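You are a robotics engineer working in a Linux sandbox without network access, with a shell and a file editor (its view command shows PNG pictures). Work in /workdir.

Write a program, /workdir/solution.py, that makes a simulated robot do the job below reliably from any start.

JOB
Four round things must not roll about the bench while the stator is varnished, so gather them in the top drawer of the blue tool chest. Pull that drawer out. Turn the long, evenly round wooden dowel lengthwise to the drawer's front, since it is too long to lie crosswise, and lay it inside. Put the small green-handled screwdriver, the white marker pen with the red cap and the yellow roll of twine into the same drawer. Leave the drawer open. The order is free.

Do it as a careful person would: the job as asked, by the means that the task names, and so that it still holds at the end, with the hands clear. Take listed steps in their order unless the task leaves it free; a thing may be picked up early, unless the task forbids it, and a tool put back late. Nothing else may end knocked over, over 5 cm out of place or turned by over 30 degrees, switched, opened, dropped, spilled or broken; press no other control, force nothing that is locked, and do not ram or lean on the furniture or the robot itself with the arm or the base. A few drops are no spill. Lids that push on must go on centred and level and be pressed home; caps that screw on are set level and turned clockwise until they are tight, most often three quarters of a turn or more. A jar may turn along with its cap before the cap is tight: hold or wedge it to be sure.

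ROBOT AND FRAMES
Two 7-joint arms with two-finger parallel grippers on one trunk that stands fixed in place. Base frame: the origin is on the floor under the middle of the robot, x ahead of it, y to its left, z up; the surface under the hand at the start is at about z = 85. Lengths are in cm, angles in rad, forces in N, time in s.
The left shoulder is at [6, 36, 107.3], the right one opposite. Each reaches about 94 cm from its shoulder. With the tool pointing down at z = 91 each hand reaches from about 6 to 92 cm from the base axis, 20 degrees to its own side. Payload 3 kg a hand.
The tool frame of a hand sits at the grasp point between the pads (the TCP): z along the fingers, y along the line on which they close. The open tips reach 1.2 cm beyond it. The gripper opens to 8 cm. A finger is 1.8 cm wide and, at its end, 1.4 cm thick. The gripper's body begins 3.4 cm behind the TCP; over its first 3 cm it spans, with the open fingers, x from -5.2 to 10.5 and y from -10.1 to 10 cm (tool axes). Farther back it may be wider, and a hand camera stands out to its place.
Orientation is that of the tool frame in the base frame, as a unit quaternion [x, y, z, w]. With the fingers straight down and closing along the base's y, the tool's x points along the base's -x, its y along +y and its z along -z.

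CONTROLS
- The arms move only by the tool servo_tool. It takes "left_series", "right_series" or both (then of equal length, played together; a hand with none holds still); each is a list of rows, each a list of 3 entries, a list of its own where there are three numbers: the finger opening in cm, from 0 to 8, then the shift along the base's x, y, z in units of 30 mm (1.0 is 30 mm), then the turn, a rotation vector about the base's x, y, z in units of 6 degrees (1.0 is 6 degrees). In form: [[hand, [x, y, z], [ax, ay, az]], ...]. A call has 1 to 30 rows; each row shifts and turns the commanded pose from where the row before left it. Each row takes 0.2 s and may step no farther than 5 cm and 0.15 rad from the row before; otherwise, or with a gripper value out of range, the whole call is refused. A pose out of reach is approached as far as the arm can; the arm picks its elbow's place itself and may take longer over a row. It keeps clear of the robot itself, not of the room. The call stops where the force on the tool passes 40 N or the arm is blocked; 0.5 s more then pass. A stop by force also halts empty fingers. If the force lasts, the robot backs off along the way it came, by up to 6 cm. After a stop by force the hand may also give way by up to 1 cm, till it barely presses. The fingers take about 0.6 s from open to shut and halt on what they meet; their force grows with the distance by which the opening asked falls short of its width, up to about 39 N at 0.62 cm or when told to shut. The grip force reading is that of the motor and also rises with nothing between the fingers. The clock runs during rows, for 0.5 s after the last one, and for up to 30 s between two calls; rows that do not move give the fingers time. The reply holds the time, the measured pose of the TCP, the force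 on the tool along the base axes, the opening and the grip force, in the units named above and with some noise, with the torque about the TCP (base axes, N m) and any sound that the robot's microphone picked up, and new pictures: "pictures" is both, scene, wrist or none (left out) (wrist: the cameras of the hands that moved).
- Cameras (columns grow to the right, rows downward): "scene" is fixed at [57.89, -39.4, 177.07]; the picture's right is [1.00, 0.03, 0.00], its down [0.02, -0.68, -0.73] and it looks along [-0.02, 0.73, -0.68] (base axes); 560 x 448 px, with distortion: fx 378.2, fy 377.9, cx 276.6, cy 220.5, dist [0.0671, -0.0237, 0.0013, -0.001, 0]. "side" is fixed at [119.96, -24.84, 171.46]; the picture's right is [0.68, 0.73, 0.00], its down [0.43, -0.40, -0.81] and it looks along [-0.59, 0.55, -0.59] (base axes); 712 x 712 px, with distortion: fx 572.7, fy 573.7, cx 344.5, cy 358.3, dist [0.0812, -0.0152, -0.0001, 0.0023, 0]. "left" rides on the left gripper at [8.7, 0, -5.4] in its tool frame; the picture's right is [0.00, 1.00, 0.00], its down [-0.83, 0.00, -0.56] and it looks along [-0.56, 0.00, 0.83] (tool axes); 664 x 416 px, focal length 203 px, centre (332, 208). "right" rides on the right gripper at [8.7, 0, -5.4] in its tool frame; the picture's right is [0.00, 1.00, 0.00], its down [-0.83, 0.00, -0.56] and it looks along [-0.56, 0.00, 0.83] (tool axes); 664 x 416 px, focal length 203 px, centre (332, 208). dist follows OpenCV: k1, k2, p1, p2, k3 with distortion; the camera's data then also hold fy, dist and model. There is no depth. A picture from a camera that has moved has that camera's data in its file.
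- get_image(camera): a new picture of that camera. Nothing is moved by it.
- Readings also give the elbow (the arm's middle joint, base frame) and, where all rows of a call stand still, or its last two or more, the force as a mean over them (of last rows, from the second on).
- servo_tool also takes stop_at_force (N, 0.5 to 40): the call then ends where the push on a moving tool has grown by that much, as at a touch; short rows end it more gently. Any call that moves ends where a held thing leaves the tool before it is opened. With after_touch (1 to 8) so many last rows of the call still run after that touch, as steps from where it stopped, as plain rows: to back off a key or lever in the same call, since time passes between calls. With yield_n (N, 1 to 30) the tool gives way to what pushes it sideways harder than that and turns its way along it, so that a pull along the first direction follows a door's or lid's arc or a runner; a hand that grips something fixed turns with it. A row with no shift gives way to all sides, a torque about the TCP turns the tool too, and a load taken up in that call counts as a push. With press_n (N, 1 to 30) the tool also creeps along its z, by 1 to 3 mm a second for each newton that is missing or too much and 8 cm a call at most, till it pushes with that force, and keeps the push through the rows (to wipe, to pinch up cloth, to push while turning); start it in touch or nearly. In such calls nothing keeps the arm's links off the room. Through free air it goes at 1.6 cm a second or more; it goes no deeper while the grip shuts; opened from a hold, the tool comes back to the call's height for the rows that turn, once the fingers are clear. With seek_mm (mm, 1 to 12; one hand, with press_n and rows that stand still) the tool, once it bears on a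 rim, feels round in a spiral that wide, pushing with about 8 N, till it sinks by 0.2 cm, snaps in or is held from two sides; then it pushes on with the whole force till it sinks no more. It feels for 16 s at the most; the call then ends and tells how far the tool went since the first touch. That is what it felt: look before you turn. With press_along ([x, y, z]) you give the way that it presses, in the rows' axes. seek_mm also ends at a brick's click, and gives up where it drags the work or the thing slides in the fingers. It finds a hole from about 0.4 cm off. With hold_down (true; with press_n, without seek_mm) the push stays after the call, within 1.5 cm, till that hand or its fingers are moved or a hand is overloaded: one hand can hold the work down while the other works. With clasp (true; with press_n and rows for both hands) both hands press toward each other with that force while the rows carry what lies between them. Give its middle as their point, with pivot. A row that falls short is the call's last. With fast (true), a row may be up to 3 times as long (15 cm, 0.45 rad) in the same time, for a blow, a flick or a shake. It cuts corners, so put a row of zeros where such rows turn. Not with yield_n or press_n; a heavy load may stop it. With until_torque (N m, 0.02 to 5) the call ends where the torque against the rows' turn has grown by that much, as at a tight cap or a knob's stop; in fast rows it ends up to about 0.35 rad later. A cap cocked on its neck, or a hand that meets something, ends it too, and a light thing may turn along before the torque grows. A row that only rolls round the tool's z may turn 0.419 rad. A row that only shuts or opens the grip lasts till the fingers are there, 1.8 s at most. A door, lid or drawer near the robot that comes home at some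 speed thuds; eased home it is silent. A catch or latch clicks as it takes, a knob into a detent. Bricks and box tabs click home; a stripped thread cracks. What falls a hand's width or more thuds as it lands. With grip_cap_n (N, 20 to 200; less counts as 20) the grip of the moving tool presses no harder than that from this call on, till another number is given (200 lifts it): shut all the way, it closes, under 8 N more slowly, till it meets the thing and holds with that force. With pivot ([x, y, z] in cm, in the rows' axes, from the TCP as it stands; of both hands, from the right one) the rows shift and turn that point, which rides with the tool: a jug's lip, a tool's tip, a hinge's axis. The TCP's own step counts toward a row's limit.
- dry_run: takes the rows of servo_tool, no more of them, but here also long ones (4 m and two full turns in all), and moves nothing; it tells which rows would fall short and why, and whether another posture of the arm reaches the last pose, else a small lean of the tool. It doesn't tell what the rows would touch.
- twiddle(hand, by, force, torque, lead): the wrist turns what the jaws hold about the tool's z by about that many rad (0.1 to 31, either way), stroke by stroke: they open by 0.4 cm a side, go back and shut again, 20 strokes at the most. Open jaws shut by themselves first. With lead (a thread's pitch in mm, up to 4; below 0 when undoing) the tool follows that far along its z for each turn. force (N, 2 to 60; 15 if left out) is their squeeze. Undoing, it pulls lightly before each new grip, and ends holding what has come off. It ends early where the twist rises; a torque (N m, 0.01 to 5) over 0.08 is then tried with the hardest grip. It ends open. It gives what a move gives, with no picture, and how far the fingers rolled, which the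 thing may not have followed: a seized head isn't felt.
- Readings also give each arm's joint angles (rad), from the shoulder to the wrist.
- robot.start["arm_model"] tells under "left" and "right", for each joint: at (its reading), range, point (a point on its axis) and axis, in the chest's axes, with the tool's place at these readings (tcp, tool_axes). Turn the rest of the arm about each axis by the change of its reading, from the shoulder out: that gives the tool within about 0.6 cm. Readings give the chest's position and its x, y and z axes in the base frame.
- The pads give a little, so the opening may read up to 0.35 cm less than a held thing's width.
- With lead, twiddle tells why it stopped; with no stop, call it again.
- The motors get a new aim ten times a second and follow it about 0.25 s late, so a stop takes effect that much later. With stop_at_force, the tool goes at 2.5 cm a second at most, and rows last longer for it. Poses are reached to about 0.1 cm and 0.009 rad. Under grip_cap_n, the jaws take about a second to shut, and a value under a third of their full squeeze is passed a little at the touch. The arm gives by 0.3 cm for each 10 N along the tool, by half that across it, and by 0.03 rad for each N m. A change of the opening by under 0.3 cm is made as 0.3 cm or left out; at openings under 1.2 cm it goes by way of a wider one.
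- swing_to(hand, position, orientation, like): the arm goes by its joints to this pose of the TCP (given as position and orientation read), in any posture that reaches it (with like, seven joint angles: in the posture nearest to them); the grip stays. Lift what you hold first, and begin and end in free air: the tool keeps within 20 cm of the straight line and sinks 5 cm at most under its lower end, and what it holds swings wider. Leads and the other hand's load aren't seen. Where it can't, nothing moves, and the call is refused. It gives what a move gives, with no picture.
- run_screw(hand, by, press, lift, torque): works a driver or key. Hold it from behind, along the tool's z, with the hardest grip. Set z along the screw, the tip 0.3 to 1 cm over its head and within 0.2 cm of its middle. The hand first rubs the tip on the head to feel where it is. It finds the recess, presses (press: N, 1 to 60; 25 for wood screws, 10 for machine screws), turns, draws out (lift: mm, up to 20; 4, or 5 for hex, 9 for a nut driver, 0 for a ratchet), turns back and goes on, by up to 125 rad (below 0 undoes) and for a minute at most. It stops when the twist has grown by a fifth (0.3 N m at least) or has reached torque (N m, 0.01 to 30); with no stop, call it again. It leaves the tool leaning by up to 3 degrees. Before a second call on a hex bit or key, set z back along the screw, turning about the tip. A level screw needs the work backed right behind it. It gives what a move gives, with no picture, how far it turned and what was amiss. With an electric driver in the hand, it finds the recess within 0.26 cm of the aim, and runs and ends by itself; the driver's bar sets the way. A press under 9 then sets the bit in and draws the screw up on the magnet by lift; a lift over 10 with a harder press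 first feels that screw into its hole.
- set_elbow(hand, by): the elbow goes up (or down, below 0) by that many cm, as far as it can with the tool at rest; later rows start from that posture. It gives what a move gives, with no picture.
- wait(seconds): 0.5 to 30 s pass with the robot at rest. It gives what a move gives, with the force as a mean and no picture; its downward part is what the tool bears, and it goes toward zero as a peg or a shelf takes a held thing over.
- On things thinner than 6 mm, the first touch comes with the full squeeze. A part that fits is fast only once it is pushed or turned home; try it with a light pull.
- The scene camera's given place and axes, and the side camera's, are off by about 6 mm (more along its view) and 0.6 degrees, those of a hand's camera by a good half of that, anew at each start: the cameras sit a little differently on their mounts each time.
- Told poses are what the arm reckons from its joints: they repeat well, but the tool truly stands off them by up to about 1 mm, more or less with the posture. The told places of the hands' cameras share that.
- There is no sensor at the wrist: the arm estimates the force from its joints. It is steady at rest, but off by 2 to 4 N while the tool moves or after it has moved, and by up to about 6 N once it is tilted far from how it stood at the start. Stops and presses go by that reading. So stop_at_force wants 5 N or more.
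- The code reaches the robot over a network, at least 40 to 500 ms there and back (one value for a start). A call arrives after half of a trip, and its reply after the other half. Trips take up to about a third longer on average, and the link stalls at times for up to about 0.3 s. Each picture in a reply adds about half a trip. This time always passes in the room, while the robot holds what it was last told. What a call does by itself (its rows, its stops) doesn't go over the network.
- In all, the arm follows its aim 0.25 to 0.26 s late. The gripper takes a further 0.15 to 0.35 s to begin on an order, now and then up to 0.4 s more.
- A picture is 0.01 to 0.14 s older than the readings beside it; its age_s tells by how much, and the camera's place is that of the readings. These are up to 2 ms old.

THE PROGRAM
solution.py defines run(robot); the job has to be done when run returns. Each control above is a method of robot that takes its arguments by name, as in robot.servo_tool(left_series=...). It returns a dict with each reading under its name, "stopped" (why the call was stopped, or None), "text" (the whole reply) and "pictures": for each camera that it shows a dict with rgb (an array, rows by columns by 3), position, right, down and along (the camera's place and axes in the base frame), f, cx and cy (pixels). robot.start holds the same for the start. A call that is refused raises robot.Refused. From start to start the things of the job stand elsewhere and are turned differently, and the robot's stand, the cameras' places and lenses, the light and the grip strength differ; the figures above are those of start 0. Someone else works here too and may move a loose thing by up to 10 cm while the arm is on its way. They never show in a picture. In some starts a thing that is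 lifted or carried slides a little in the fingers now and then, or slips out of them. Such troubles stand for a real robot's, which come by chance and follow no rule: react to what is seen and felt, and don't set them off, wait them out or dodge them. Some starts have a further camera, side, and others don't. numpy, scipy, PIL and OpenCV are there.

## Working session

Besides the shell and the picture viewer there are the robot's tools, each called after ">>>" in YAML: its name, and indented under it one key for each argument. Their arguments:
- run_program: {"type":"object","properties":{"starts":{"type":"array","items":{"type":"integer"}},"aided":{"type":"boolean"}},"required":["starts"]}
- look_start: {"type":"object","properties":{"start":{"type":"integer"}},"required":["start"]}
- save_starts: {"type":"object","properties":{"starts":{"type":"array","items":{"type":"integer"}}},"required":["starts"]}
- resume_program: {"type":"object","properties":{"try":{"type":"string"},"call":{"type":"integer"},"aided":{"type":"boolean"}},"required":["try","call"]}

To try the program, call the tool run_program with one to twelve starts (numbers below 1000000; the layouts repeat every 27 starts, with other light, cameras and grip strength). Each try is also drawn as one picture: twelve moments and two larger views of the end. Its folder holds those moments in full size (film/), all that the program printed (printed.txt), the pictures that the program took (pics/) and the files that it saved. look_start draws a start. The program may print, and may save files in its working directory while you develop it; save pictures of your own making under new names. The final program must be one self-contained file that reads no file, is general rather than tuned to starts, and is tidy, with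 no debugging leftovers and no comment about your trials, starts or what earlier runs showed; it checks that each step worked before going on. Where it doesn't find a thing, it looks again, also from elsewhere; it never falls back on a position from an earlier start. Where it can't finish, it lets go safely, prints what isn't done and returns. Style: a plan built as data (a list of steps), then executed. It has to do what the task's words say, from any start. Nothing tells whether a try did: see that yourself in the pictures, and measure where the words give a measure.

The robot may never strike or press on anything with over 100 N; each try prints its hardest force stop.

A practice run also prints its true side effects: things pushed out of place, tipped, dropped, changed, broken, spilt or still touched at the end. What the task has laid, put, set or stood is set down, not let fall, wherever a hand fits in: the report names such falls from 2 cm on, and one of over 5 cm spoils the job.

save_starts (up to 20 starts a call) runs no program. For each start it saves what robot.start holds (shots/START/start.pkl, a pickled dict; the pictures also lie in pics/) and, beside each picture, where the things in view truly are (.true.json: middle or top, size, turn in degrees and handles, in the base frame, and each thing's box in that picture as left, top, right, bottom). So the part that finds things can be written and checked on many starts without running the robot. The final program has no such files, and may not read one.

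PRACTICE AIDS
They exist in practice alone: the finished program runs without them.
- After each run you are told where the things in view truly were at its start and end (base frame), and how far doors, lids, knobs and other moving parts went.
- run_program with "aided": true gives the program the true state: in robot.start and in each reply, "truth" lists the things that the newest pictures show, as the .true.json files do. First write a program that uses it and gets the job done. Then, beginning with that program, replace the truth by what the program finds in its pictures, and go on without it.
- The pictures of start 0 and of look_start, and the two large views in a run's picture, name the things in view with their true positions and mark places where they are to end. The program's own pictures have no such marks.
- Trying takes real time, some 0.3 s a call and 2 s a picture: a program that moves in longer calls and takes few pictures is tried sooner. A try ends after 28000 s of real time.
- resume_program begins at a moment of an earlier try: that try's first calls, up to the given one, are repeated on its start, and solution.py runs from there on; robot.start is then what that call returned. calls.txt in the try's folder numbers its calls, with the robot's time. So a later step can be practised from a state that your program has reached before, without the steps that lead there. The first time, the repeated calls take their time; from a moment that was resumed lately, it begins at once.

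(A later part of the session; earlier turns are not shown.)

>>> run_program:
  starts: [697196,290503,135382,253650,795213,232294,242108,11256,17514]

```text
start 697196: the program ran to its end; ended at 417 s after 173 calls; force stops 0; side effects: none; picture: runs/018_start697196/film.png
truly, at the start (base frame, cm): top tool chest drawer middle [74.8, 68.2, 108.0], slid to 0.0 (shut 0.0, open 17.5); wooden dowel middle [63.2, 31.5, 86.3], turned 58.0 degrees; small screwdriver middle [46.7, 11.7, 86.1], turned 30.0 degrees; marker pen middle [45.0, 30.1, 85.9], turned 180.0 degrees; lacing twine roll middle [66.9, 26.9, 87.7], turned -116.0 degrees
truly, at the end (base frame, cm): top tool chest drawer middle [65.8, 53.3, 108.0], slid to 17.5 (shut 0.0, open 17.5); wooden dowel middle [71.3, 50.2, 108.3], turned -31.0 degrees; top tool chest drawer inside top [68.7, 58.1, 107.0], turned -31.0 degrees; small screwdriver middle [54.4, 66.4, 108.0], turned 59.0 degrees; marker pen middle [57.0, 61.9, 107.9], turned -121.0 degrees; lacing twine roll middle [64.6, 61.4, 109.7], turned -30.0 degrees
truly, parts that move: top tool chest drawer slides from 0 (shut) to 175 (open) mm: 0 at the start, 0 to 175 on the way, 175 at the end; second tool chest drawer slides from 0 (shut) to 175 (open) mm: 0 at the start, 0 to 0 on the way, 0 at the end; varnish brush bristles turns from -40 (shut) to 40 (open) degrees: 0.1 at the start, 0.1 to 0.1 on the way, 0.1 at the end; diagonal pliers handle turns from 0 (shut) to 32 (open) degrees: 0 at the start, 0 to 0 on the way, 0 at the end; third tool chest drawer slides from 0 (shut) to 175 (open) mm: 0 at the start, 0 to 0 on the way, 0 at the end; bottom tool chest drawer slides from 0 (shut) to 175 (open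) mm: 0 at the start, 0 to 0 on the way, 0 at the end; black steel box lid turns from 0 (shut) to 110 (open) degrees: -0 at the start, -0 to -0 on the way, -0 at the end

start 290503: the program ran to its end; ended at 371 s after 162 calls; force stops 0; side effects: none; picture: runs/018_start290503/film.png
truly, at the start (base frame, cm): top tool chest drawer middle [79.8, 63.2, 108.0], slid to 0.0 (shut 0.0, open 17.5); wooden dowel middle [68.2, 26.5, 86.3], turned 58.0 degrees; small screwdriver middle [61.2, 4.2, 86.1], turned -151.0 degrees; marker pen middle [44.4, 18.0, 85.9], turned 135.0 degrees; lacing twine roll middle [71.9, 21.9, 87.7], turned -116.0 degrees
truly, at the end (base frame, cm): top tool chest drawer middle [70.8, 48.3, 108.0], slid to 17.5 (shut 0.0, open 17.5); wooden dowel middle [75.0, 46.7, 108.3], turned -31.0 degrees; top tool chest drawer inside top [73.7, 53.1, 107.0], turned -31.0 degrees; small screwdriver middle [59.2, 62.4, 108.0], turned 59.0 degrees; marker pen middle [62.1, 57.8, 107.9], turned -121.0 degrees; lacing twine roll middle [69.0, 57.3, 109.7], turned -31.0 degrees
truly, parts that move: top tool chest drawer slides from 0 (shut) to 175 (open) mm: 0 at the start, 0 to 175 on the way, 175 at the end; diagonal pliers handle turns from 0 (shut) to 32 (open) degrees: 0 at the start, 0 to 0 on the way, 0 at the end; second tool chest drawer slides from 0 (shut) to 175 (open) mm: 0 at the start, 0 to 0 on the way, 0 at the end; third tool chest drawer slides from 0 (shut) to 175 (open) mm: 0 at the start, 0 to 0 on the way, 0 at the end; bottom tool chest drawer slides from 0 (shut) to 175 (open) mm: 0 at the start, 0 to 0 on the way, 0 at the end; black steel box lid turns from 0 (shut) to 110 (open) degrees: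 -0 at the start, -0 to -0 on the way, -0 at the end

start 135382: the program ran to its end; ended at 414 s after 173 calls; force stops 0; side effects: none; picture: runs/018_start135382/film.png
truly, at the start (base frame, cm): top tool chest drawer middle [74.8, 73.2, 108.0], slid to 0.0 (shut 0.0, open 17.5); wooden dowel middle [63.2, 36.5, 86.3], turned 58.0 degrees; small screwdriver middle [49.2, 14.8, 86.1], turned 49.0 degrees; marker pen middle [42.1, 34.2, 85.9], turned 69.0 degrees; lacing twine roll middle [66.9, 31.9, 87.7], turned -116.0 degrees; varnish tin middle [49.9, 0.7, 91.5], turned -90.0 degrees
truly, at the end (base frame, cm): top tool chest drawer middle [65.8, 58.3, 108.0], slid to 17.5 (shut 0.0, open 17.5); wooden dowel middle [71.4, 55.4, 108.3], turned -31.0 degrees; top tool chest drawer inside top [68.7, 63.1, 107.0], turned -31.0 degrees; small screwdriver middle [54.5, 71.9, 108.0], turned 59.0 degrees; marker pen middle [57.4, 67.4, 107.9], turned 59.0 degrees; lacing twine roll middle [64.6, 66.5, 109.7], turned -31.0 degrees
truly, parts that move: top tool chest drawer slides from 0 (shut) to 175 (open) mm: 0 at the start, 0 to 175 on the way, 175 at the end; varnish brush bristles turns from -40 (shut) to 40 (open) degrees: 0.1 at the start, 0.1 to 0.1 on the way, 0.1 at the end; diagonal pliers handle turns from 0 (shut) to 32 (open) degrees: 0 at the start, 0 to 0 on the way, 0 at the end; second tool chest drawer slides from 0 (shut) to 175 (open) mm: 0 at the start, 0 to 0 on the way, 0 at the end; third tool chest drawer slides from 0 (shut) to 175 (open) mm: 0 at the start, 0 to 0 on the way, 0 at the end; bottom tool chest drawer slides from 0 (shut) to 175 (open) mm: 0 at the start, 0 to 0 on the way, 0 at the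 end; black steel box lid turns from 0 (shut) to 110 (open) degrees: -0 at the start, -0 to -0 on the way, -0 at the end

start 253650: the program ran to its end; ended at 407 s after 161 calls; force stops 0; side effects: none; picture: runs/018_start253650/film.png
truly, at the start (base frame, cm): top tool chest drawer middle [69.9, 68.2, 108.0], slid to 0.0 (shut 0.0, open 17.5); wooden dowel middle [58.3, 31.5, 86.3], turned 58.0 degrees; small screwdriver middle [53.6, 6.2, 86.1], turned -180.0 degrees; marker pen middle [36.6, 26.7, 85.9], turned 139.0 degrees; lacing twine roll middle [61.9, 26.9, 87.7], turned -116.0 degrees
truly, at the end (base frame, cm): top tool chest drawer middle [60.8, 53.3, 108.0], slid to 17.5 (shut 0.0, open 17.5); wooden dowel middle [66.7, 50.2, 108.3], turned -32.0 degrees; top tool chest drawer inside top [63.7, 58.1, 107.0], turned -31.0 degrees; small screwdriver middle [49.9, 66.5, 108.0], turned 59.0 degrees; marker pen middle [52.8, 61.8, 107.9], turned -121.0 degrees; lacing twine roll middle [60.2, 60.9, 109.7], turned -30.0 degrees
truly, parts that move: top tool chest drawer slides from 0 (shut) to 175 (open) mm: 0 at the start, 0 to 175 on the way, 175 at the end; second tool chest drawer slides from 0 (shut) to 175 (open) mm: 0 at the start, 0 to 0 on the way, 0 at the end; third tool chest drawer slides from 0 (shut) to 175 (open) mm: 0 at the start, 0 to 0 on the way, 0 at the end; diagonal pliers handle turns from 0 (shut) to 32 (open) degrees: 0 at the start, 0 to 0 on the way, 0 at the end; varnish brush bristles turns from -40 (shut) to 40 (open) degrees: 0.1 at the start, 0.1 to 0.1 on the way, 0.1 at the end; bottom tool chest drawer slides from 0 (shut) to 175 (open) mm: 0 at the start, 0 to 0 on the way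, 0 at the end; black steel box lid turns from 0 (shut) to 110 (open) degrees: -0 at the start, -0 to -0 on the way, -0 at the end

start 795213: the program ran to its end; ended at 444 s after 162 calls; force stops 0; side effects: none; picture: runs/018_start795213/film.png
truly, at the start (base frame, cm): top tool chest drawer middle [74.8, 68.2, 108.0], slid to 0.0 (shut 0.0, open 17.5); wooden dowel middle [63.2, 31.5, 86.3], turned 58.0 degrees; small screwdriver middle [58.7, 10.7, 86.1], turned -133.0 degrees; marker pen middle [40.5, 24.8, 85.9], turned -146.0 degrees; lacing twine roll middle [66.9, 26.9, 87.7], turned -116.0 degrees
truly, at the end (base frame, cm): top tool chest drawer middle [65.8, 53.3, 108.0], slid to 17.5 (shut 0.0, open 17.5); wooden dowel middle [71.5, 50.1, 108.3], turned -31.0 degrees; top tool chest drawer inside top [68.7, 58.1, 107.0], turned -31.0 degrees; small screwdriver middle [54.1, 66.7, 108.0], turned 59.0 degrees; marker pen middle [57.3, 62.1, 107.9], turned -121.0 degrees; lacing twine roll middle [65.0, 61.7, 109.7], turned 148.0 degrees
truly, parts that move: top tool chest drawer slides from 0 (shut) to 175 (open) mm: 0 at the start, 0 to 175 on the way, 175 at the end; second tool chest drawer slides from 0 (shut) to 175 (open) mm: 0 at the start, 0 to 0 on the way, 0 at the end; diagonal pliers handle turns from 0 (shut) to 32 (open) degrees: 0 at the start, 0 to 0 on the way, 0 at the end; third tool chest drawer slides from 0 (shut) to 175 (open) mm: 0 at the start, 0 to 0 on the way, 0 at the end; bottom tool chest drawer slides from 0 (shut) to 175 (open) mm: 0 at the start, 0 to 0 on the way, 0 at the end; black steel box lid turns from 0 (shut) to 110 (open) degrees: -0 at the start, -0 to -0 on the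 way, -0 at the end

start 232294: the program ran to its end; ended at 405 s after 173 calls; force stops 0; side effects: none; picture: runs/018_start232294/film.png
truly, at the start (base frame, cm): top tool chest drawer middle [69.9, 73.2, 108.0], slid to 0.0 (shut 0.0, open 17.5); wooden dowel middle [58.3, 36.5, 86.3], turned 58.0 degrees; small screwdriver middle [39.7, 17.8, 86.1], turned -45.0 degrees; marker pen middle [34.0, 34.0, 85.9], turned -102.0 degrees; lacing twine roll middle [61.9, 31.9, 87.7], turned -116.0 degrees
truly, at the end (base frame, cm): top tool chest drawer middle [60.8, 58.3, 108.0], slid to 17.49 (shut 0.0, open 17.5); wooden dowel middle [65.8, 55.6, 108.3], turned 149.0 degrees; top tool chest drawer inside top [63.8, 63.1, 107.0], turned -31.0 degrees; small screwdriver middle [49.4, 71.7, 108.0], turned 59.0 degrees; marker pen middle [51.9, 67.4, 107.8], turned -121.0 degrees; lacing twine roll middle [59.3, 66.4, 109.7], turned -31.0 degrees
truly, parts that move: top tool chest drawer slides from 0 (shut) to 175 (open) mm: 0 at the start, 0 to 175 on the way, 174.9 at the end; second tool chest drawer slides from 0 (shut) to 175 (open) mm: 0 at the start, 0 to 0 on the way, 0 at the end; diagonal pliers handle turns from 0 (shut) to 32 (open) degrees: 0 at the start, 0 to 0 on the way, 0 at the end; varnish brush bristles turns from -40 (shut) to 40 (open) degrees: 0.1 at the start, 0.1 to 0.1 on the way, 0.1 at the end; third tool chest drawer slides from 0 (shut) to 175 (open) mm: 0 at the start, 0 to 0 on the way, 0 at the end; bottom tool chest drawer slides from 0 (shut) to 175 (open) mm: 0 at the start, 0 to 0 on the way, 0 at the end; black steel box lid turns from 0 (shut) to 110 (open) degrees: -0 at the start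, -0 to -0 on the way, -0 at the end

start 242108: the program ran to its end; ended at 360 s after 160 calls; force stops 0; side effects: none; picture: runs/018_start242108/film.png
truly, at the start (base frame, cm): top tool chest drawer middle [69.9, 73.2, 108.0], slid to 0.0 (shut 0.0, open 17.5); wooden dowel middle [58.3, 36.5, 86.3], turned 58.0 degrees; small screwdriver middle [41.3, 13.3, 86.1], turned -29.0 degrees; marker pen middle [35.9, 26.3, 85.9], turned -155.0 degrees; lacing twine roll middle [61.9, 31.9, 87.7], turned -116.0 degrees
truly, at the end (base frame, cm): top tool chest drawer middle [60.8, 58.3, 108.0], slid to 17.5 (shut 0.0, open 17.5); wooden dowel middle [66.2, 55.8, 108.3], turned -31.0 degrees; top tool chest drawer inside top [63.7, 63.1, 107.0], turned -31.0 degrees; small screwdriver middle [49.1, 72.2, 108.0], turned 59.0 degrees; marker pen middle [52.0, 67.4, 107.9], turned -121.0 degrees; lacing twine roll middle [59.5, 66.6, 109.7], turned -32.0 degrees
truly, parts that move: top tool chest drawer slides from 0 (shut) to 175 (open) mm: 0 at the start, 0 to 175 on the way, 175 at the end; second tool chest drawer slides from 0 (shut) to 175 (open) mm: 0 at the start, 0 to 0 on the way, 0 at the end; diagonal pliers handle turns from 0 (shut) to 32 (open) degrees: 0 at the start, 0 to 0 on the way, 0 at the end; varnish brush bristles turns from -40 (shut) to 40 (open) degrees: 0.1 at the start, 0.1 to 0.1 on the way, 0.1 at the end; third tool chest drawer slides from 0 (shut) to 175 (open) mm: 0 at the start, 0 to 0 on the way, 0 at the end; bottom tool chest drawer slides from 0 (shut) to 175 (open) mm: 0 at the start, 0 to 0 on the way, 0 at the end; black steel box lid turns from 0 (shut) to 110 (open) degrees: -0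 at the start, -0 to -0 on the way, -0 at the end

start 11256: the program ran to its end; ended at 476 s after 176 calls; force stops 0; side effects: none; picture: runs/018_start11256/film.png
truly, at the start (base frame, cm): top tool chest drawer middle [84.9, 58.2, 108.0], slid to 0.0 (shut 0.0, open 17.5); wooden dowel middle [73.2, 21.5, 86.3], turned 58.0 degrees; small screwdriver middle [47.5, -20.4, 86.1], turned 96.0 degrees; marker pen middle [52.2, 5.9, 85.9], turned -24.0 degrees; lacing twine roll middle [76.9, 16.9, 87.7], turned -116.0 degrees
truly, at the end (base frame, cm): top tool chest drawer middle [75.8, 43.2, 108.0], slid to 17.5 (shut 0.0, open 17.5); wooden dowel middle [78.8, 42.0, 108.3], turned -31.0 degrees; top tool chest drawer inside top [78.7, 48.1, 107.0], turned -31.0 degrees; small screwdriver middle [65.1, 56.4, 108.0], turned 59.0 degrees; marker pen middle [68.0, 51.9, 107.9], turned 59.0 degrees; lacing twine roll middle [74.7, 51.6, 109.7], turned -31.0 degrees
truly, parts that move: top tool chest drawer slides from 0 (shut) to 175 (open) mm: 0 at the start, 0 to 175 on the way, 175 at the end; second tool chest drawer slides from 0 (shut) to 175 (open) mm: 0 at the start, 0 to 0 on the way, 0 at the end; third tool chest drawer slides from 0 (shut) to 175 (open) mm: 0 at the start, 0 to 0 on the way, 0 at the end; bottom tool chest drawer slides from 0 (shut) to 175 (open) mm: 0 at the start, 0 to 0 on the way, 0 at the end; varnish brush bristles turns from -40 (shut) to 40 (open) degrees: 0.1 at the start, 0.1 to 0.1 on the way, 0.1 at the end; diagonal pliers handle turns from 0 (shut) to 32 (open) degrees: 0 at the start, 0 to 0 on the way, 0 at the end; black steel box lid turns from 0 (shut) to 110 (open) degrees: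 -0 at the start, -0 to -0 on the way, -0 at the end

start 17514: the program ran to its end; ended at 467 s after 162 calls; force stops 0; side effects: none; picture: runs/018_start17514/film.png
truly, at the start (base frame, cm): top tool chest drawer middle [69.8, 73.2, 108.0], slid to 0.0 (shut 0.0, open 17.5); wooden dowel middle [58.2, 36.5, 86.3], turned 58.0 degrees; small screwdriver middle [48.1, 13.8, 86.1], turned 176.0 degrees; marker pen middle [36.6, 32.5, 85.9], turned -170.0 degrees; lacing twine roll middle [61.9, 31.9, 87.7], turned -116.0 degrees
truly, at the end (base frame, cm): top tool chest drawer middle [60.8, 58.3, 108.0], slid to 17.5 (shut 0.0, open 17.5); wooden dowel middle [66.9, 55.0, 108.3], turned -31.0 degrees; top tool chest drawer inside top [63.7, 63.1, 107.0], turned -31.0 degrees; small screwdriver middle [50.3, 71.1, 108.0], turned 59.0 degrees; marker pen middle [53.7, 66.6, 107.9], turned 59.0 degrees; lacing twine roll middle [60.7, 65.6, 109.7], turned -31.0 degrees
truly, parts that move: top tool chest drawer slides from 0 (shut) to 175 (open) mm: 0 at the start, 0 to 175 on the way, 175 at the end; second tool chest drawer slides from 0 (shut) to 175 (open) mm: 0 at the start, 0 to 0 on the way, 0 at the end; diagonal pliers handle turns from 0 (shut) to 32 (open) degrees: 0 at the start, 0 to 0 on the way, 0 at the end; varnish brush bristles turns from -40 (shut) to 40 (open) degrees: 0.1 at the start, 0.1 to 0.1 on the way, 0.1 at the end; third tool chest drawer slides from 0 (shut) to 175 (open) mm: 0 at the start, 0 to 0 on the way, 0 at the end; bottom tool chest drawer slides from 0 (shut) to 175 (open) mm: 0 at the start, 0 to 0 on the way, 0 at the end; black steel box lid turns from 0 (shut) to 110 (open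) degrees: -0 at the start, -0 to -0 on the way, -0 at the end
```

>>> run_program:
  starts: [378727,389373,301566,302687,520008,563106,360023,962227,370447]

```text
start 378727: the program ran to its end; ended at 379 s after 160 calls; force stops 0; side effects: none; picture: runs/019_start378727/film.png
truly, at the start (base frame, cm): top tool chest drawer middle [69.9, 68.2, 108.0], slid to 0.0 (shut 0.0, open 17.5); wooden dowel middle [58.3, 31.5, 86.3], turned 58.0 degrees; small screwdriver middle [54.5, 10.7, 86.1], turned -59.0 degrees; marker pen middle [37.4, 17.6, 85.9], turned -164.0 degrees; lacing twine roll middle [61.9, 26.9, 87.7], turned -116.0 degrees
truly, at the end (base frame, cm): top tool chest drawer middle [60.8, 53.3, 108.0], slid to 17.5 (shut 0.0, open 17.5); wooden dowel middle [66.1, 50.7, 108.3], turned 149.0 degrees; top tool chest drawer inside top [63.7, 58.1, 107.0], turned -31.0 degrees; small screwdriver middle [49.8, 66.7, 108.0], turned 59.0 degrees; marker pen middle [52.1, 62.6, 107.9], turned -122.0 degrees; lacing twine roll middle [58.9, 61.9, 109.7], turned -31.0 degrees
truly, parts that move: top tool chest drawer slides from 0 (shut) to 175 (open) mm: 0 at the start, 0 to 175 on the way, 175 at the end; second tool chest drawer slides from 0 (shut) to 175 (open) mm: 0 at the start, 0 to 0 on the way, 0 at the end; third tool chest drawer slides from 0 (shut) to 175 (open) mm: 0 at the start, 0 to 0 on the way, 0 at the end; diagonal pliers handle turns from 0 (shut) to 32 (open) degrees: 0 at the start, 0 to 0 on the way, 0 at the end; varnish brush bristles turns from -40 (shut) to 40 (open) degrees: 0.1 at the start, 0.1 to 0.1 on the way, 0.1 at the end; bottom tool chest drawer slides from 0 (shut) to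 175 (open) mm: 0 at the start, 0 to 0 on the way, 0 at the end; black steel box lid turns from 0 (shut) to 110 (open) degrees: -0 at the start, -0 to -0 on the way, -0 at the end

start 389373: the program ran to its end; ended at 395 s after 161 calls; force stops 0; side effects: none; picture: runs/019_start389373/film.png
truly, at the start (base frame, cm): top tool chest drawer middle [74.9, 68.2, 108.0], slid to 0.0 (shut 0.0, open 17.5); wooden dowel middle [63.3, 31.5, 86.3], turned 58.0 degrees; small screwdriver middle [46.7, 19.6, 86.1], turned 82.0 degrees; marker pen middle [61.0, 11.1, 85.9], turned 54.0 degrees; lacing twine roll middle [66.9, 26.9, 87.7], turned -116.0 degrees
truly, at the end (base frame, cm): top tool chest drawer middle [65.8, 53.3, 108.0], slid to 17.5 (shut 0.0, open 17.5); wooden dowel middle [71.0, 50.9, 108.3], turned -31.0 degrees; top tool chest drawer inside top [68.7, 58.1, 107.0], turned -31.0 degrees; small screwdriver middle [54.7, 66.6, 108.0], turned 59.0 degrees; marker pen middle [57.9, 62.5, 107.9], turned -121.0 degrees; lacing twine roll middle [65.2, 61.3, 109.7], turned -31.0 degrees
truly, parts that move: top tool chest drawer slides from 0 (shut) to 175 (open) mm: 0 at the start, 0 to 175 on the way, 175 at the end; second tool chest drawer slides from 0 (shut) to 175 (open) mm: 0 at the start, 0 to 0 on the way, 0 at the end; diagonal pliers handle turns from 0 (shut) to 32 (open) degrees: 0 at the start, 0 to 0 on the way, 0 at the end; third tool chest drawer slides from 0 (shut) to 175 (open) mm: 0 at the start, 0 to 0 on the way, 0 at the end; bottom tool chest drawer slides from 0 (shut) to 175 (open) mm: 0 at the start, 0 to 0 on the way, 0 at the end; black steel box lid turns from 0 (shut) to 110 (open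) degrees: -0 at the start, -0 to -0 on the way, -0 at the end

start 301566: the program ran to its end; ended at 362 s after 161 calls; force stops 0; side effects: none; picture: runs/019_start301566/film.png
truly, at the start (base frame, cm): top tool chest drawer middle [74.8, 73.2, 108.0], slid to 0.0 (shut 0.0, open 17.5); wooden dowel middle [63.2, 36.5, 86.3], turned 58.0 degrees; small screwdriver middle [40.0, 11.5, 86.1], turned -87.0 degrees; marker pen middle [42.8, 27.6, 85.9], turned 20.0 degrees; lacing twine roll middle [66.9, 31.9, 87.7], turned -116.0 degrees
truly, at the end (base frame, cm): top tool chest drawer middle [65.8, 58.3, 108.0], slid to 17.5 (shut 0.0, open 17.5); wooden dowel middle [71.6, 55.3, 108.3], turned -31.0 degrees; top tool chest drawer inside top [68.7, 63.1, 107.0], turned -31.0 degrees; small screwdriver middle [54.2, 72.2, 108.0], turned 59.0 degrees; marker pen middle [56.8, 67.7, 107.9], turned 58.0 degrees; lacing twine roll middle [63.4, 67.4, 109.7], turned -32.0 degrees
truly, parts that move: top tool chest drawer slides from 0 (shut) to 175 (open) mm: 0 at the start, 0 to 175 on the way, 175 at the end; varnish brush bristles turns from -40 (shut) to 40 (open) degrees: 0.1 at the start, 0.1 to 0.1 on the way, 0.1 at the end; diagonal pliers handle turns from 0 (shut) to 32 (open) degrees: 0 at the start, 0 to 0 on the way, 0 at the end; second tool chest drawer slides from 0 (shut) to 175 (open) mm: 0 at the start, 0 to 0 on the way, 0 at the end; third tool chest drawer slides from 0 (shut) to 175 (open) mm: 0 at the start, 0 to 0 on the way, 0 at the end; bottom tool chest drawer slides from 0 (shut) to 175 (open) mm: 0 at the start, 0 to 0 on the way, 0 at the end; black steel box lid turns from 0 (shut) to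 110 (open) degrees: -0 at the start, -0 to -0 on the way, -0 at the end

start 302687: the program ran to its end; ended at 430 s after 173 calls; force stops 0; side effects: none; picture: runs/019_start302687/film.png
truly, at the start (base frame, cm): top tool chest drawer middle [74.9, 68.2, 108.0], slid to 0.0 (shut 0.0, open 17.5); wooden dowel middle [63.3, 31.5, 86.3], turned 58.0 degrees; small screwdriver middle [55.3, 7.8, 86.1], turned 22.0 degrees; marker pen middle [48.1, 23.8, 85.9], turned -120.0 degrees; lacing twine roll middle [66.9, 26.9, 87.7], turned -116.0 degrees
truly, at the end (base frame, cm): top tool chest drawer middle [65.8, 53.2, 108.0], slid to 17.5 (shut 0.0, open 17.5); wooden dowel middle [71.4, 50.7, 108.3], turned 149.0 degrees; top tool chest drawer inside top [68.7, 58.1, 107.0], turned -31.0 degrees; small screwdriver middle [54.4, 66.7, 108.0], turned 59.0 degrees; marker pen middle [57.1, 62.5, 107.9], turned -121.0 degrees; lacing twine roll middle [64.0, 61.8, 109.7], turned -31.0 degrees
truly, parts that move: top tool chest drawer slides from 0 (shut) to 175 (open) mm: 0 at the start, 0 to 175 on the way, 175 at the end; second tool chest drawer slides from 0 (shut) to 175 (open) mm: 0 at the start, 0 to 0 on the way, 0 at the end; varnish brush bristles turns from -40 (shut) to 40 (open) degrees: 0.1 at the start, 0.1 to 0.1 on the way, 0.1 at the end; diagonal pliers handle turns from 0 (shut) to 32 (open) degrees: 0 at the start, 0 to 0 on the way, 0 at the end; third tool chest drawer slides from 0 (shut) to 175 (open) mm: 0 at the start, 0 to 0 on the way, 0 at the end; bottom tool chest drawer slides from 0 (shut) to 175 (open) mm: 0 at the start, 0 to 0 on the way, 0 at the end; black steel box lid turns from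 0 (shut) to 110 (open) degrees: -0 at the start, -0 to -0 on the way, -0 at the end

start 520008: the program ran to its end; ended at 494 s after 182 calls; force stops 0; side effects: none; picture: runs/019_start520008/film.png
truly, at the start (base frame, cm): top tool chest drawer middle [74.9, 68.2, 108.0], slid to 0.0 (shut 0.0, open 17.5); wooden dowel middle [63.3, 31.5, 86.3], turned 58.0 degrees; small screwdriver middle [51.7, 10.0, 86.1], turned 60.0 degrees; marker pen middle [42.2, 28.1, 85.9], turned 36.0 degrees; lacing twine roll middle [66.9, 26.9, 87.7], turned -116.0 degrees
truly, at the end (base frame, cm): top tool chest drawer middle [65.8, 53.3, 108.0], slid to 17.5 (shut 0.0, open 17.5); wooden dowel middle [71.2, 50.4, 108.3], turned -32.0 degrees; top tool chest drawer inside top [68.7, 58.1, 107.0], turned -31.0 degrees; small screwdriver middle [54.4, 66.7, 108.0], turned 59.0 degrees; marker pen middle [57.0, 62.2, 107.9], turned -121.0 degrees; lacing twine roll middle [64.5, 61.5, 109.7], turned -29.0 degrees
truly, parts that move: top tool chest drawer slides from 0 (shut) to 175 (open) mm: 0 at the start, 0 to 175 on the way, 175 at the end; second tool chest drawer slides from 0 (shut) to 175 (open) mm: 0 at the start, 0 to 0 on the way, 0 at the end; diagonal pliers handle turns from 0 (shut) to 32 (open) degrees: 0 at the start, 0 to 0 on the way, 0 at the end; third tool chest drawer slides from 0 (shut) to 175 (open) mm: 0 at the start, 0 to 0 on the way, 0 at the end; bottom tool chest drawer slides from 0 (shut) to 175 (open) mm: 0 at the start, 0 to 0 on the way, 0 at the end; black steel box lid turns from 0 (shut) to 110 (open) degrees: -0 at the start, -0 to -0 on the way, -0 at the end

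start 563106: the program ran to its end; ended at 507 s after 202 calls; force stops 0; side effects: none; picture: runs/019_start563106/film.png
truly, at the start (base frame, cm): top tool chest drawer middle [84.9, 58.2, 108.0], slid to 0.0 (shut 0.0, open 17.5); wooden dowel middle [73.2, 21.5, 86.3], turned 58.0 degrees; small screwdriver middle [58.7, -3.3, 86.1], turned 154.0 degrees; marker pen middle [56.7, 10.8, 85.9], turned 75.0 degrees; lacing twine roll middle [76.9, 16.9, 87.7], turned -116.0 degrees
truly, at the end (base frame, cm): top tool chest drawer middle [75.8, 43.2, 108.0], slid to 17.5 (shut 0.0, open 17.5); wooden dowel middle [79.1, 41.9, 108.3], turned 149.0 degrees; top tool chest drawer inside top [78.7, 48.1, 107.0], turned -31.0 degrees; small screwdriver middle [65.3, 56.4, 108.0], turned 59.0 degrees; marker pen middle [68.0, 52.0, 107.9], turned -121.0 degrees; lacing twine roll middle [75.3, 51.0, 109.7], turned -31.0 degrees
truly, parts that move: top tool chest drawer slides from 0 (shut) to 175 (open) mm: 0 at the start, 0 to 175 on the way, 175 at the end; second tool chest drawer slides from 0 (shut) to 175 (open) mm: 0 at the start, 0 to 0 on the way, 0 at the end; third tool chest drawer slides from 0 (shut) to 175 (open) mm: 0 at the start, 0 to 0 on the way, 0 at the end; bottom tool chest drawer slides from 0 (shut) to 175 (open) mm: 0 at the start, 0 to 0 on the way, 0 at the end; diagonal pliers handle turns from 0 (shut) to 32 (open) degrees: 0 at the start, 0 to 0 on the way, 0 at the end; black steel box lid turns from 0 (shut) to 110 (open) degrees: -0 at the start, -0 to -0 on the way, -0 at the end
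Trouble: the left arm was stopped: stopped in row 4 (left hand): the held thing left the tool; the commanded pose is now the measured one

start 360023: the program ran to its end; ended at 414 s after 173 calls; force stops 0; side effects: none; picture: runs/019_start360023/film.png
truly, at the start (base frame, cm): top tool chest drawer middle [69.8, 68.2, 108.0], slid to 0.0 (shut 0.0, open 17.5); wooden dowel middle [58.2, 31.5, 86.3], turned 58.0 degrees; small screwdriver middle [52.2, 7.3, 86.1], turned 0.0 degrees; marker pen middle [40.4, 16.1, 85.9], turned -160.0 degrees; lacing twine roll middle [61.9, 26.9, 87.7], turned -116.0 degrees
truly, at the end (base frame, cm): top tool chest drawer middle [60.8, 53.3, 108.0], slid to 17.47 (shut 0.0, open 17.5); wooden dowel middle [66.5, 50.5, 108.3], turned -31.0 degrees; top tool chest drawer inside top [63.8, 58.2, 107.0], turned -31.0 degrees; small screwdriver middle [49.2, 66.9, 108.0], turned 59.0 degrees; marker pen middle [52.0, 62.5, 107.9], turned -121.0 degrees; lacing twine roll middle [58.9, 62.1, 109.7], turned -31.0 degrees
truly, parts that move: top tool chest drawer slides from 0 (shut) to 175 (open) mm: 0 at the start, 0 to 174.7 on the way, 174.7 at the end; second tool chest drawer slides from 0 (shut) to 175 (open) mm: 0 at the start, 0 to 0 on the way, 0 at the end; third tool chest drawer slides from 0 (shut) to 175 (open) mm: 0 at the start, 0 to 0 on the way, 0 at the end; diagonal pliers handle turns from 0 (shut) to 32 (open) degrees: 0 at the start, 0 to 0 on the way, 0 at the end; varnish brush bristles turns from -40 (shut) to 40 (open) degrees: 0.1 at the start, 0.1 to 0.1 on the way, 0.1 at the end; bottom tool chest drawer slides from 0 (shut) to 175 (open) mm: 0 at the start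, 0 to 0 on the way, 0 at the end; black steel box lid turns from 0 (shut) to 110 (open) degrees: -0 at the start, -0 to -0 on the way, -0 at the end

start 962227: the program ran to its end; ended at 378 s after 161 calls; force stops 0; side effects: none; picture: runs/019_start962227/film.png
truly, at the start (base frame, cm): top tool chest drawer middle [74.8, 68.2, 108.0], slid to 0.0 (shut 0.0, open 17.5); wooden dowel middle [63.2, 31.5, 86.3], turned 58.0 degrees; small screwdriver middle [64.8, 10.3, 86.1], turned 111.0 degrees; marker pen middle [43.5, 28.4, 85.9], turned 69.0 degrees; lacing twine roll middle [66.9, 26.9, 87.7], turned -116.0 degrees
truly, at the end (base frame, cm): top tool chest drawer middle [65.8, 53.3, 108.0], slid to 17.5 (shut 0.0, open 17.5); wooden dowel middle [71.2, 50.7, 108.3], turned -31.0 degrees; top tool chest drawer inside top [68.7, 58.1, 107.0], turned -31.0 degrees; small screwdriver middle [54.9, 66.7, 108.0], turned 58.0 degrees; marker pen middle [57.8, 62.2, 107.9], turned -121.0 degrees; lacing twine roll middle [65.1, 61.1, 109.7], turned -31.0 degrees
truly, parts that move: top tool chest drawer slides from 0 (shut) to 175 (open) mm: 0 at the start, 0 to 175 on the way, 175 at the end; second tool chest drawer slides from 0 (shut) to 175 (open) mm: 0 at the start, 0 to 0 on the way, 0 at the end; varnish brush bristles turns from -40 (shut) to 40 (open) degrees: 0.1 at the start, 0.1 to 0.1 on the way, 0.1 at the end; diagonal pliers handle turns from 0 (shut) to 32 (open) degrees: 0 at the start, 0 to 0 on the way, 0 at the end; third tool chest drawer slides from 0 (shut) to 175 (open) mm: 0 at the start, 0 to 0 on the way, 0 at the end; bottom tool chest drawer slides from 0 (shut) to 175 (open) mm: 0 at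 the start, 0 to 0 on the way, 0 at the end; black steel box lid turns from 0 (shut) to 110 (open) degrees: -0 at the start, -0 to -0 on the way, -0 at the end

start 370447: the program ran to its end; ended at 453 s after 182 calls; force stops 0; side effects: none; picture: runs/019_start370447/film.png
truly, at the start (base frame, cm): top tool chest drawer middle [69.8, 68.2, 108.0], slid to 0.0 (shut 0.0, open 17.5); wooden dowel middle [58.2, 31.5, 86.3], turned 58.0 degrees; small screwdriver middle [54.1, 9.4, 86.1], turned 92.0 degrees; marker pen middle [38.4, 13.7, 85.9], turned 109.0 degrees; lacing twine roll middle [61.9, 26.9, 87.7], turned -116.0 degrees; varnish tin middle [44.9, -4.3, 91.5], turned -90.0 degrees
truly, at the end (base frame, cm): top tool chest drawer middle [60.8, 53.3, 108.0], slid to 17.5 (shut 0.0, open 17.5); wooden dowel middle [66.3, 50.5, 108.3], turned -32.0 degrees; top tool chest drawer inside top [63.7, 58.1, 107.0], turned -31.0 degrees; small screwdriver middle [49.6, 66.8, 108.0], turned 59.0 degrees; marker pen middle [52.2, 62.5, 107.9], turned -121.0 degrees; lacing twine roll middle [59.6, 61.5, 109.7], turned -31.0 degrees
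truly, parts that move: top tool chest drawer slides from 0 (shut) to 175 (open) mm: 0 at the start, 0 to 175 on the way, 175 at the end; second tool chest drawer slides from 0 (shut) to 175 (open) mm: 0 at the start, 0 to 0 on the way, 0 at the end; third tool chest drawer slides from 0 (shut) to 175 (open) mm: 0 at the start, 0 to 0 on the way, 0 at the end; diagonal pliers handle turns from 0 (shut) to 32 (open) degrees: 0 at the start, 0 to 0 on the way, 0 at the end; varnish brush bristles turns from -40 (shut) to 40 (open) degrees: 0.1 at the start, 0.1 to 0.1 on the way, 0.1 at the end; bottom tool chest drawer slides from 0 (shut) to 175 (open) mm: 0 at the start, 0 to 0 on the way, 0 at the end; black steel box lid turns from 0 (shut) to 110 (open) degrees: -0 at the start, -0 to -0 on the way, -0 at the end
```

>>> run_program:
  starts: [329549,356454,686194,536807,46273,647201,742280,301760,265915]

```text
start 329549: the program ran to its end; ended at 504 s after 203 calls; force stops 0; side effects: none; picture: runs/020_start329549/film.png
truly, at the start (base frame, cm): top tool chest drawer middle [79.9, 63.2, 108.0], slid to 0.0 (shut 0.0, open 17.5); wooden dowel middle [68.3, 26.5, 86.3], turned 58.0 degrees; small screwdriver middle [52.7, 1.2, 86.1], turned -175.0 degrees; marker pen middle [49.1, 16.3, 85.9], turned 173.0 degrees; lacing twine roll middle [71.9, 21.9, 87.7], turned -116.0 degrees
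truly, at the end (base frame, cm): top tool chest drawer middle [70.8, 48.2, 108.0], slid to 17.5 (shut 0.0, open 17.5); wooden dowel middle [74.9, 46.3, 108.3], turned 149.0 degrees; top tool chest drawer inside top [73.7, 53.1, 107.0], turned -31.0 degrees; small screwdriver middle [59.4, 62.0, 108.0], turned 58.0 degrees; marker pen middle [62.0, 57.5, 107.9], turned -121.0 degrees; lacing twine roll middle [69.0, 57.1, 109.7], turned -30.0 degrees
truly, parts that move: top tool chest drawer slides from 0 (shut) to 175 (open) mm: 0 at the start, 0 to 175 on the way, 175 at the end; diagonal pliers handle turns from 0 (shut) to 32 (open) degrees: 0 at the start, 0 to 0 on the way, 0 at the end; second tool chest drawer slides from 0 (shut) to 175 (open) mm: 0 at the start, 0 to 0 on the way, 0 at the end; third tool chest drawer slides from 0 (shut) to 175 (open) mm: 0 at the start, 0 to 0 on the way, 0 at the end; bottom tool chest drawer slides from 0 (shut) to 175 (open) mm: 0 at the start, 0 to 0 on the way, 0 at the end; black steel box lid turns from 0 (shut) to 110 (open) degrees: -0 at the start, -0 to -0 on the way, -0 at the end
Trouble: there is no room to grasp the roll of twine

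start 356454: the program ran to its end; ended at 400 s after 161 calls; force stops 0; side effects: none; picture: runs/020_start356454/film.png
truly, at the start (base frame, cm): top tool chest drawer middle [74.9, 68.2, 108.0], slid to 0.0 (shut 0.0, open 17.5); wooden dowel middle [63.3, 31.5, 86.3], turned 58.0 degrees; small screwdriver middle [55.9, 2.7, 86.1], turned -179.0 degrees; marker pen middle [41.4, 26.7, 85.9], turned -136.0 degrees; lacing twine roll middle [66.9, 26.9, 87.7], turned -116.0 degrees
truly, at the end (base frame, cm): top tool chest drawer middle [65.8, 53.2, 108.0], slid to 17.5 (shut 0.0, open 17.5); wooden dowel middle [71.1, 50.7, 108.3], turned 149.0 degrees; top tool chest drawer inside top [68.7, 58.1, 107.0], turned -31.0 degrees; small screwdriver middle [54.0, 67.0, 108.0], turned 59.0 degrees; marker pen middle [56.6, 62.8, 107.9], turned -121.0 degrees; lacing twine roll middle [64.0, 62.1, 109.7], turned -31.0 degrees
truly, parts that move: top tool chest drawer slides from 0 (shut) to 175 (open) mm: 0 at the start, 0 to 175 on the way, 175 at the end; second tool chest drawer slides from 0 (shut) to 175 (open) mm: 0 at the start, 0 to 0 on the way, 0 at the end; varnish brush bristles turns from -40 (shut) to 40 (open) degrees: 0.1 at the start, 0.1 to 0.1 on the way, 0.1 at the end; diagonal pliers handle turns from 0 (shut) to 32 (open) degrees: 0 at the start, 0 to 0 on the way, 0 at the end; third tool chest drawer slides from 0 (shut) to 175 (open) mm: 0 at the start, 0 to 0 on the way, 0 at the end; bottom tool chest drawer slides from 0 (shut) to 175 (open) mm: 0 at the start, 0 to 0 on the way, 0 at the end; black steel box lid turns from 0 (shut) to 110 (open) degrees: -0 at the start, -0 to -0 on the way, -0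 at the end

start 686194: the program ran to its end; ended at 456 s after 162 calls; force stops 0; side effects: none; picture: runs/020_start686194/film.png
truly, at the start (base frame, cm): top tool chest drawer middle [69.9, 68.2, 108.0], slid to 0.0 (shut 0.0, open 17.5); wooden dowel middle [58.3, 31.5, 86.3], turned 58.0 degrees; small screwdriver middle [45.3, 7.1, 86.1], turned -30.0 degrees; marker pen middle [33.7, 26.3, 85.9], turned 63.0 degrees; lacing twine roll middle [61.9, 26.9, 87.7], turned -116.0 degrees
truly, at the end (base frame, cm): top tool chest drawer middle [60.8, 53.3, 108.0], slid to 17.5 (shut 0.0, open 17.5); wooden dowel middle [66.2, 50.7, 108.3], turned -31.0 degrees; top tool chest drawer inside top [63.7, 58.1, 107.0], turned -31.0 degrees; small screwdriver middle [49.0, 67.0, 108.0], turned 59.0 degrees; marker pen middle [52.1, 63.6, 107.9], turned -121.0 degrees; lacing twine roll middle [59.1, 61.9, 109.7], turned -31.0 degrees
truly, parts that move: top tool chest drawer slides from 0 (shut) to 175 (open) mm: 0 at the start, 0 to 175 on the way, 175 at the end; second tool chest drawer slides from 0 (shut) to 175 (open) mm: 0 at the start, 0 to 0 on the way, 0 at the end; third tool chest drawer slides from 0 (shut) to 175 (open) mm: 0 at the start, 0 to 0 on the way, 0 at the end; diagonal pliers handle turns from 0 (shut) to 32 (open) degrees: 0 at the start, 0 to 0 on the way, 0 at the end; varnish brush bristles turns from -40 (shut) to 40 (open) degrees: 0.1 at the start, 0.1 to 0.1 on the way, 0.1 at the end; bottom tool chest drawer slides from 0 (shut) to 175 (open) mm: 0 at the start, 0 to 0 on the way, 0 at the end; black steel box lid turns from 0 (shut) to 110 (open) degrees: -0 at the start, -0 to -0 on the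 way, -0 at the end

start 536807: the program ran to its end; ended at 431 s after 161 calls; force stops 0; side effects: none; picture: runs/020_start536807/film.png
truly, at the start (base frame, cm): top tool chest drawer middle [69.9, 68.2, 108.0], slid to 0.0 (shut 0.0, open 17.5); wooden dowel middle [58.3, 31.5, 86.3], turned 58.0 degrees; small screwdriver middle [37.5, 21.7, 86.1], turned -116.0 degrees; marker pen middle [54.3, 12.7, 85.9], turned -60.0 degrees; lacing twine roll middle [61.9, 26.9, 87.7], turned -116.0 degrees
truly, at the end (base frame, cm): top tool chest drawer middle [60.8, 53.3, 108.0], slid to 17.5 (shut 0.0, open 17.5); wooden dowel middle [66.2, 50.4, 108.3], turned 149.0 degrees; top tool chest drawer inside top [63.7, 58.1, 107.0], turned -31.0 degrees; small screwdriver middle [49.1, 66.8, 108.0], turned 59.0 degrees; marker pen middle [51.9, 62.7, 107.9], turned 59.0 degrees; lacing twine roll middle [59.0, 61.6, 109.7], turned -31.0 degrees
truly, parts that move: top tool chest drawer slides from 0 (shut) to 175 (open) mm: 0 at the start, 0 to 175 on the way, 175 at the end; second tool chest drawer slides from 0 (shut) to 175 (open) mm: 0 at the start, 0 to 0 on the way, 0 at the end; third tool chest drawer slides from 0 (shut) to 175 (open) mm: 0 at the start, 0 to 0 on the way, 0 at the end; diagonal pliers handle turns from 0 (shut) to 32 (open) degrees: 0 at the start, 0 to 0 on the way, 0 at the end; varnish brush bristles turns from -40 (shut) to 40 (open) degrees: 0.1 at the start, 0.1 to 0.1 on the way, 0.1 at the end; bottom tool chest drawer slides from 0 (shut) to 175 (open) mm: 0 at the start, 0 to 0 on the way, 0 at the end; black steel box lid turns from 0 (shut) to 110 (open) degrees: -0 at the start, -0 to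 -0 on the way, -0 at the end

start 46273: the program ran to its end; ended at 791 s after 419 calls; force stops 0; side effects: none; picture: runs/020_start46273/film.png
truly, at the start (base frame, cm): top tool chest drawer middle [74.9, 68.2, 108.0], slid to 0.0 (shut 0.0, open 17.5); wooden dowel middle [63.3, 31.5, 86.3], turned 58.0 degrees; small screwdriver middle [44.3, 22.0, 86.1], turned 102.0 degrees; marker pen middle [62.5, 14.3, 85.9], turned -26.0 degrees; lacing twine roll middle [66.9, 26.9, 87.7], turned -116.0 degrees
truly, at the end (base frame, cm): top tool chest drawer middle [65.8, 53.3, 108.0], slid to 17.5 (shut 0.0, open 17.5); wooden dowel middle [71.4, 50.4, 108.3], turned 149.0 degrees; top tool chest drawer inside top [68.7, 58.1, 107.0], turned -31.0 degrees; small screwdriver middle [53.8, 66.8, 108.0], turned 60.0 degrees; marker pen middle [56.8, 63.0, 107.8], turned 59.0 degrees; lacing twine roll middle [63.3, 62.5, 109.7], turned 149.0 degrees
truly, parts that move: top tool chest drawer slides from 0 (shut) to 175 (open) mm: 0 at the start, 0 to 175 on the way, 175 at the end; second tool chest drawer slides from 0 (shut) to 175 (open) mm: 0 at the start, 0 to 0 on the way, 0 at the end; varnish brush bristles turns from -40 (shut) to 40 (open) degrees: 0.1 at the start, 0.1 to 0.1 on the way, 0.1 at the end; diagonal pliers handle turns from 0 (shut) to 32 (open) degrees: 0 at the start, 0 to 0 on the way, 0 at the end; third tool chest drawer slides from 0 (shut) to 175 (open) mm: 0 at the start, 0 to 0 on the way, 0 at the end; bottom tool chest drawer slides from 0 (shut) to 175 (open) mm: 0 at the start, 0 to 0 on the way, 0 at the end; black steel box lid turns from 0 (shut) to 110 (open) degrees: -0 at the start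, -0 to -0 on the way, -0 at the end
Trouble: there is no room to grasp the roll of twine
Trouble: the roll of twine was not found
Trouble: the roll of twine was not found
Trouble: the roll of twine was not found
Trouble: the roll of twine was not found
Trouble: the roll of twine was not found
Trouble: the roll of twine was not found
Not done: lay the roll of twine in the drawer

start 647201: the program ran to its end; ended at 412 s after 161 calls; force stops 0; side effects: none; picture: runs/020_start647201/film.png
truly, at the start (base frame, cm): top tool chest drawer middle [74.9, 68.2, 108.0], slid to 0.0 (shut 0.0, open 17.5); wooden dowel middle [63.3, 31.5, 86.3], turned 58.0 degrees; small screwdriver middle [64.4, 10.7, 86.1], turned 58.0 degrees; marker pen middle [43.0, 21.7, 85.9], turned -168.0 degrees; lacing twine roll middle [66.9, 26.9, 87.7], turned -116.0 degrees
truly, at the end (base frame, cm): top tool chest drawer middle [65.8, 53.2, 108.0], slid to 17.5 (shut 0.0, open 17.5); wooden dowel middle [71.2, 50.7, 108.3], turned -31.0 degrees; top tool chest drawer inside top [68.7, 58.1, 107.0], turned -31.0 degrees; small screwdriver middle [53.9, 67.0, 108.0], turned 59.0 degrees; marker pen middle [56.8, 62.8, 107.9], turned 59.0 degrees; lacing twine roll middle [64.0, 62.0, 109.7], turned -32.0 degrees
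truly, parts that move: top tool chest drawer slides from 0 (shut) to 175 (open) mm: 0 at the start, 0 to 175 on the way, 175 at the end; second tool chest drawer slides from 0 (shut) to 175 (open) mm: 0 at the start, 0 to 0 on the way, 0 at the end; diagonal pliers handle turns from 0 (shut) to 32 (open) degrees: 0 at the start, 0 to 0 on the way, 0 at the end; third tool chest drawer slides from 0 (shut) to 175 (open) mm: 0 at the start, 0 to 0 on the way, 0 at the end; bottom tool chest drawer slides from 0 (shut) to 175 (open) mm: 0 at the start, 0 to 0 on the way, 0 at the end; black steel box lid turns from 0 (shut) to 110 (open) degrees: -0 at the start, -0 to -0 on the way, -0 at the end

start 742280: the program ran to its end; ended at 485 s after 162 calls; force stops 0; side effects: none; picture: runs/020_start742280/film.png
truly, at the start (base frame, cm): top tool chest drawer middle [69.8, 68.2, 108.0], slid to 0.0 (shut 0.0, open 17.5); wooden dowel middle [58.2, 31.5, 86.3], turned 58.0 degrees; small screwdriver middle [48.0, 13.3, 86.1], turned -18.0 degrees; marker pen middle [37.8, 26.6, 85.9], turned 29.0 degrees; lacing twine roll middle [61.9, 26.9, 87.7], turned -116.0 degrees
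truly, at the end (base frame, cm): top tool chest drawer middle [60.8, 53.3, 108.0], slid to 17.5 (shut 0.0, open 17.5); wooden dowel middle [66.7, 50.1, 108.3], turned -31.0 degrees; top tool chest drawer inside top [63.7, 58.1, 107.0], turned -31.0 degrees; small screwdriver middle [49.6, 66.4, 108.0], turned 59.0 degrees; marker pen middle [52.7, 62.1, 107.9], turned -121.0 degrees; lacing twine roll middle [60.4, 61.5, 109.7], turned 149.0 degrees
truly, parts that move: top tool chest drawer slides from 0 (shut) to 175 (open) mm: 0 at the start, 0 to 175 on the way, 175 at the end; second tool chest drawer slides from 0 (shut) to 175 (open) mm: 0 at the start, 0 to 0 on the way, 0 at the end; third tool chest drawer slides from 0 (shut) to 175 (open) mm: 0 at the start, 0 to 0 on the way, 0 at the end; diagonal pliers handle turns from 0 (shut) to 32 (open) degrees: 0 at the start, 0 to 0 on the way, 0 at the end; varnish brush bristles turns from -40 (shut) to 40 (open) degrees: 0.1 at the start, 0.1 to 0.1 on the way, 0.1 at the end; bottom tool chest drawer slides from 0 (shut) to 175 (open) mm: 0 at the start, 0 to 0 on the way, 0 at the end; black steel box lid turns from 0 (shut) to 110 (open) degrees: -0 at the start, -0 to -0 on the way, -0 at the end

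start 301760: the program ran to its end; ended at 415 s after 173 calls; force stops 0; side effects: none; picture: runs/020_start301760/film.png
truly, at the start (base frame, cm): top tool chest drawer middle [69.8, 73.2, 108.0], slid to 0.0 (shut 0.0, open 17.5); wooden dowel middle [58.2, 36.5, 86.3], turned 58.0 degrees; small screwdriver middle [39.3, 10.0, 86.1], turned 16.0 degrees; marker pen middle [36.7, 26.5, 85.9], turned 48.0 degrees; lacing twine roll middle [61.9, 31.9, 87.7], turned -116.0 degrees; varnish tin middle [44.9, 0.7, 91.5], turned -90.0 degrees
truly, at the end (base frame, cm): top tool chest drawer middle [60.8, 58.3, 108.0], slid to 17.5 (shut 0.0, open 17.5); wooden dowel middle [66.3, 55.4, 108.3], turned -31.0 degrees; top tool chest drawer inside top [63.7, 63.1, 107.0], turned -31.0 degrees; small screwdriver middle [49.0, 71.8, 108.0], turned 59.0 degrees; marker pen middle [51.7, 67.5, 107.8], turned 59.0 degrees; lacing twine roll middle [59.0, 66.6, 109.7], turned -32.0 degrees
truly, parts that move: top tool chest drawer slides from 0 (shut) to 175 (open) mm: 0 at the start, 0 to 175 on the way, 175 at the end; second tool chest drawer slides from 0 (shut) to 175 (open) mm: 0 at the start, 0 to 0 on the way, 0 at the end; diagonal pliers handle turns from 0 (shut) to 32 (open) degrees: 0 at the start, 0 to 0 on the way, 0 at the end; varnish brush bristles turns from -40 (shut) to 40 (open) degrees: 0.1 at the start, 0.1 to 0.1 on the way, 0.1 at the end; third tool chest drawer slides from 0 (shut) to 175 (open) mm: 0 at the start, 0 to 0 on the way, 0 at the end; bottom tool chest drawer slides from 0 (shut) to 175 (open) mm: 0 at the start, 0 to 0 on the way, 0 at the end; black steel box lid turns from 0 (shut) to 110 (open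) degrees: -0 at the start, -0 to -0 on the way, -0 at the end
Trouble: the fingers did not get the marker pen where they were meant to

start 265915: the program ran to its end; ended at 463 s after 174 calls; force stops 0; side effects: none; picture: runs/020_start265915/film.png
truly, at the start (base frame, cm): top tool chest drawer middle [74.9, 68.2, 108.0], slid to 0.0 (shut 0.0, open 17.5); wooden dowel middle [63.3, 31.5, 86.3], turned 58.0 degrees; small screwdriver middle [63.3, 8.7, 86.1], turned 104.0 degrees; marker pen middle [37.8, 26.8, 85.9], turned -88.0 degrees; lacing twine roll middle [66.9, 26.9, 87.7], turned -116.0 degrees
truly, at the end (base frame, cm): top tool chest drawer middle [65.8, 53.3, 108.0], slid to 17.5 (shut 0.0, open 17.5); wooden dowel middle [72.0, 49.9, 108.3], turned -31.0 degrees; top tool chest drawer inside top [68.7, 58.1, 107.0], turned -31.0 degrees; small screwdriver middle [54.8, 66.7, 108.0], turned 59.0 degrees; marker pen middle [57.4, 62.1, 107.8], turned 59.0 degrees; lacing twine roll middle [64.6, 61.4, 109.7], turned -31.0 degrees
truly, parts that move: top tool chest drawer slides from 0 (shut) to 175 (open) mm: 0 at the start, 0 to 175 on the way, 175 at the end; second tool chest drawer slides from 0 (shut) to 175 (open) mm: 0 at the start, 0 to 0 on the way, 0 at the end; diagonal pliers handle turns from 0 (shut) to 32 (open) degrees: 0 at the start, 0 to 0 on the way, 0 at the end; third tool chest drawer slides from 0 (shut) to 175 (open) mm: 0 at the start, 0 to 0 on the way, 0 at the end; bottom tool chest drawer slides from 0 (shut) to 175 (open) mm: 0 at the start, 0 to 0 on the way, 0 at the end; black steel box lid turns from 0 (shut) to 110 (open) degrees: -0 at the start, -0 to -0 on the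 way, -0 at the end
Trouble: the fingers did not get the marker pen where they were meant to
```

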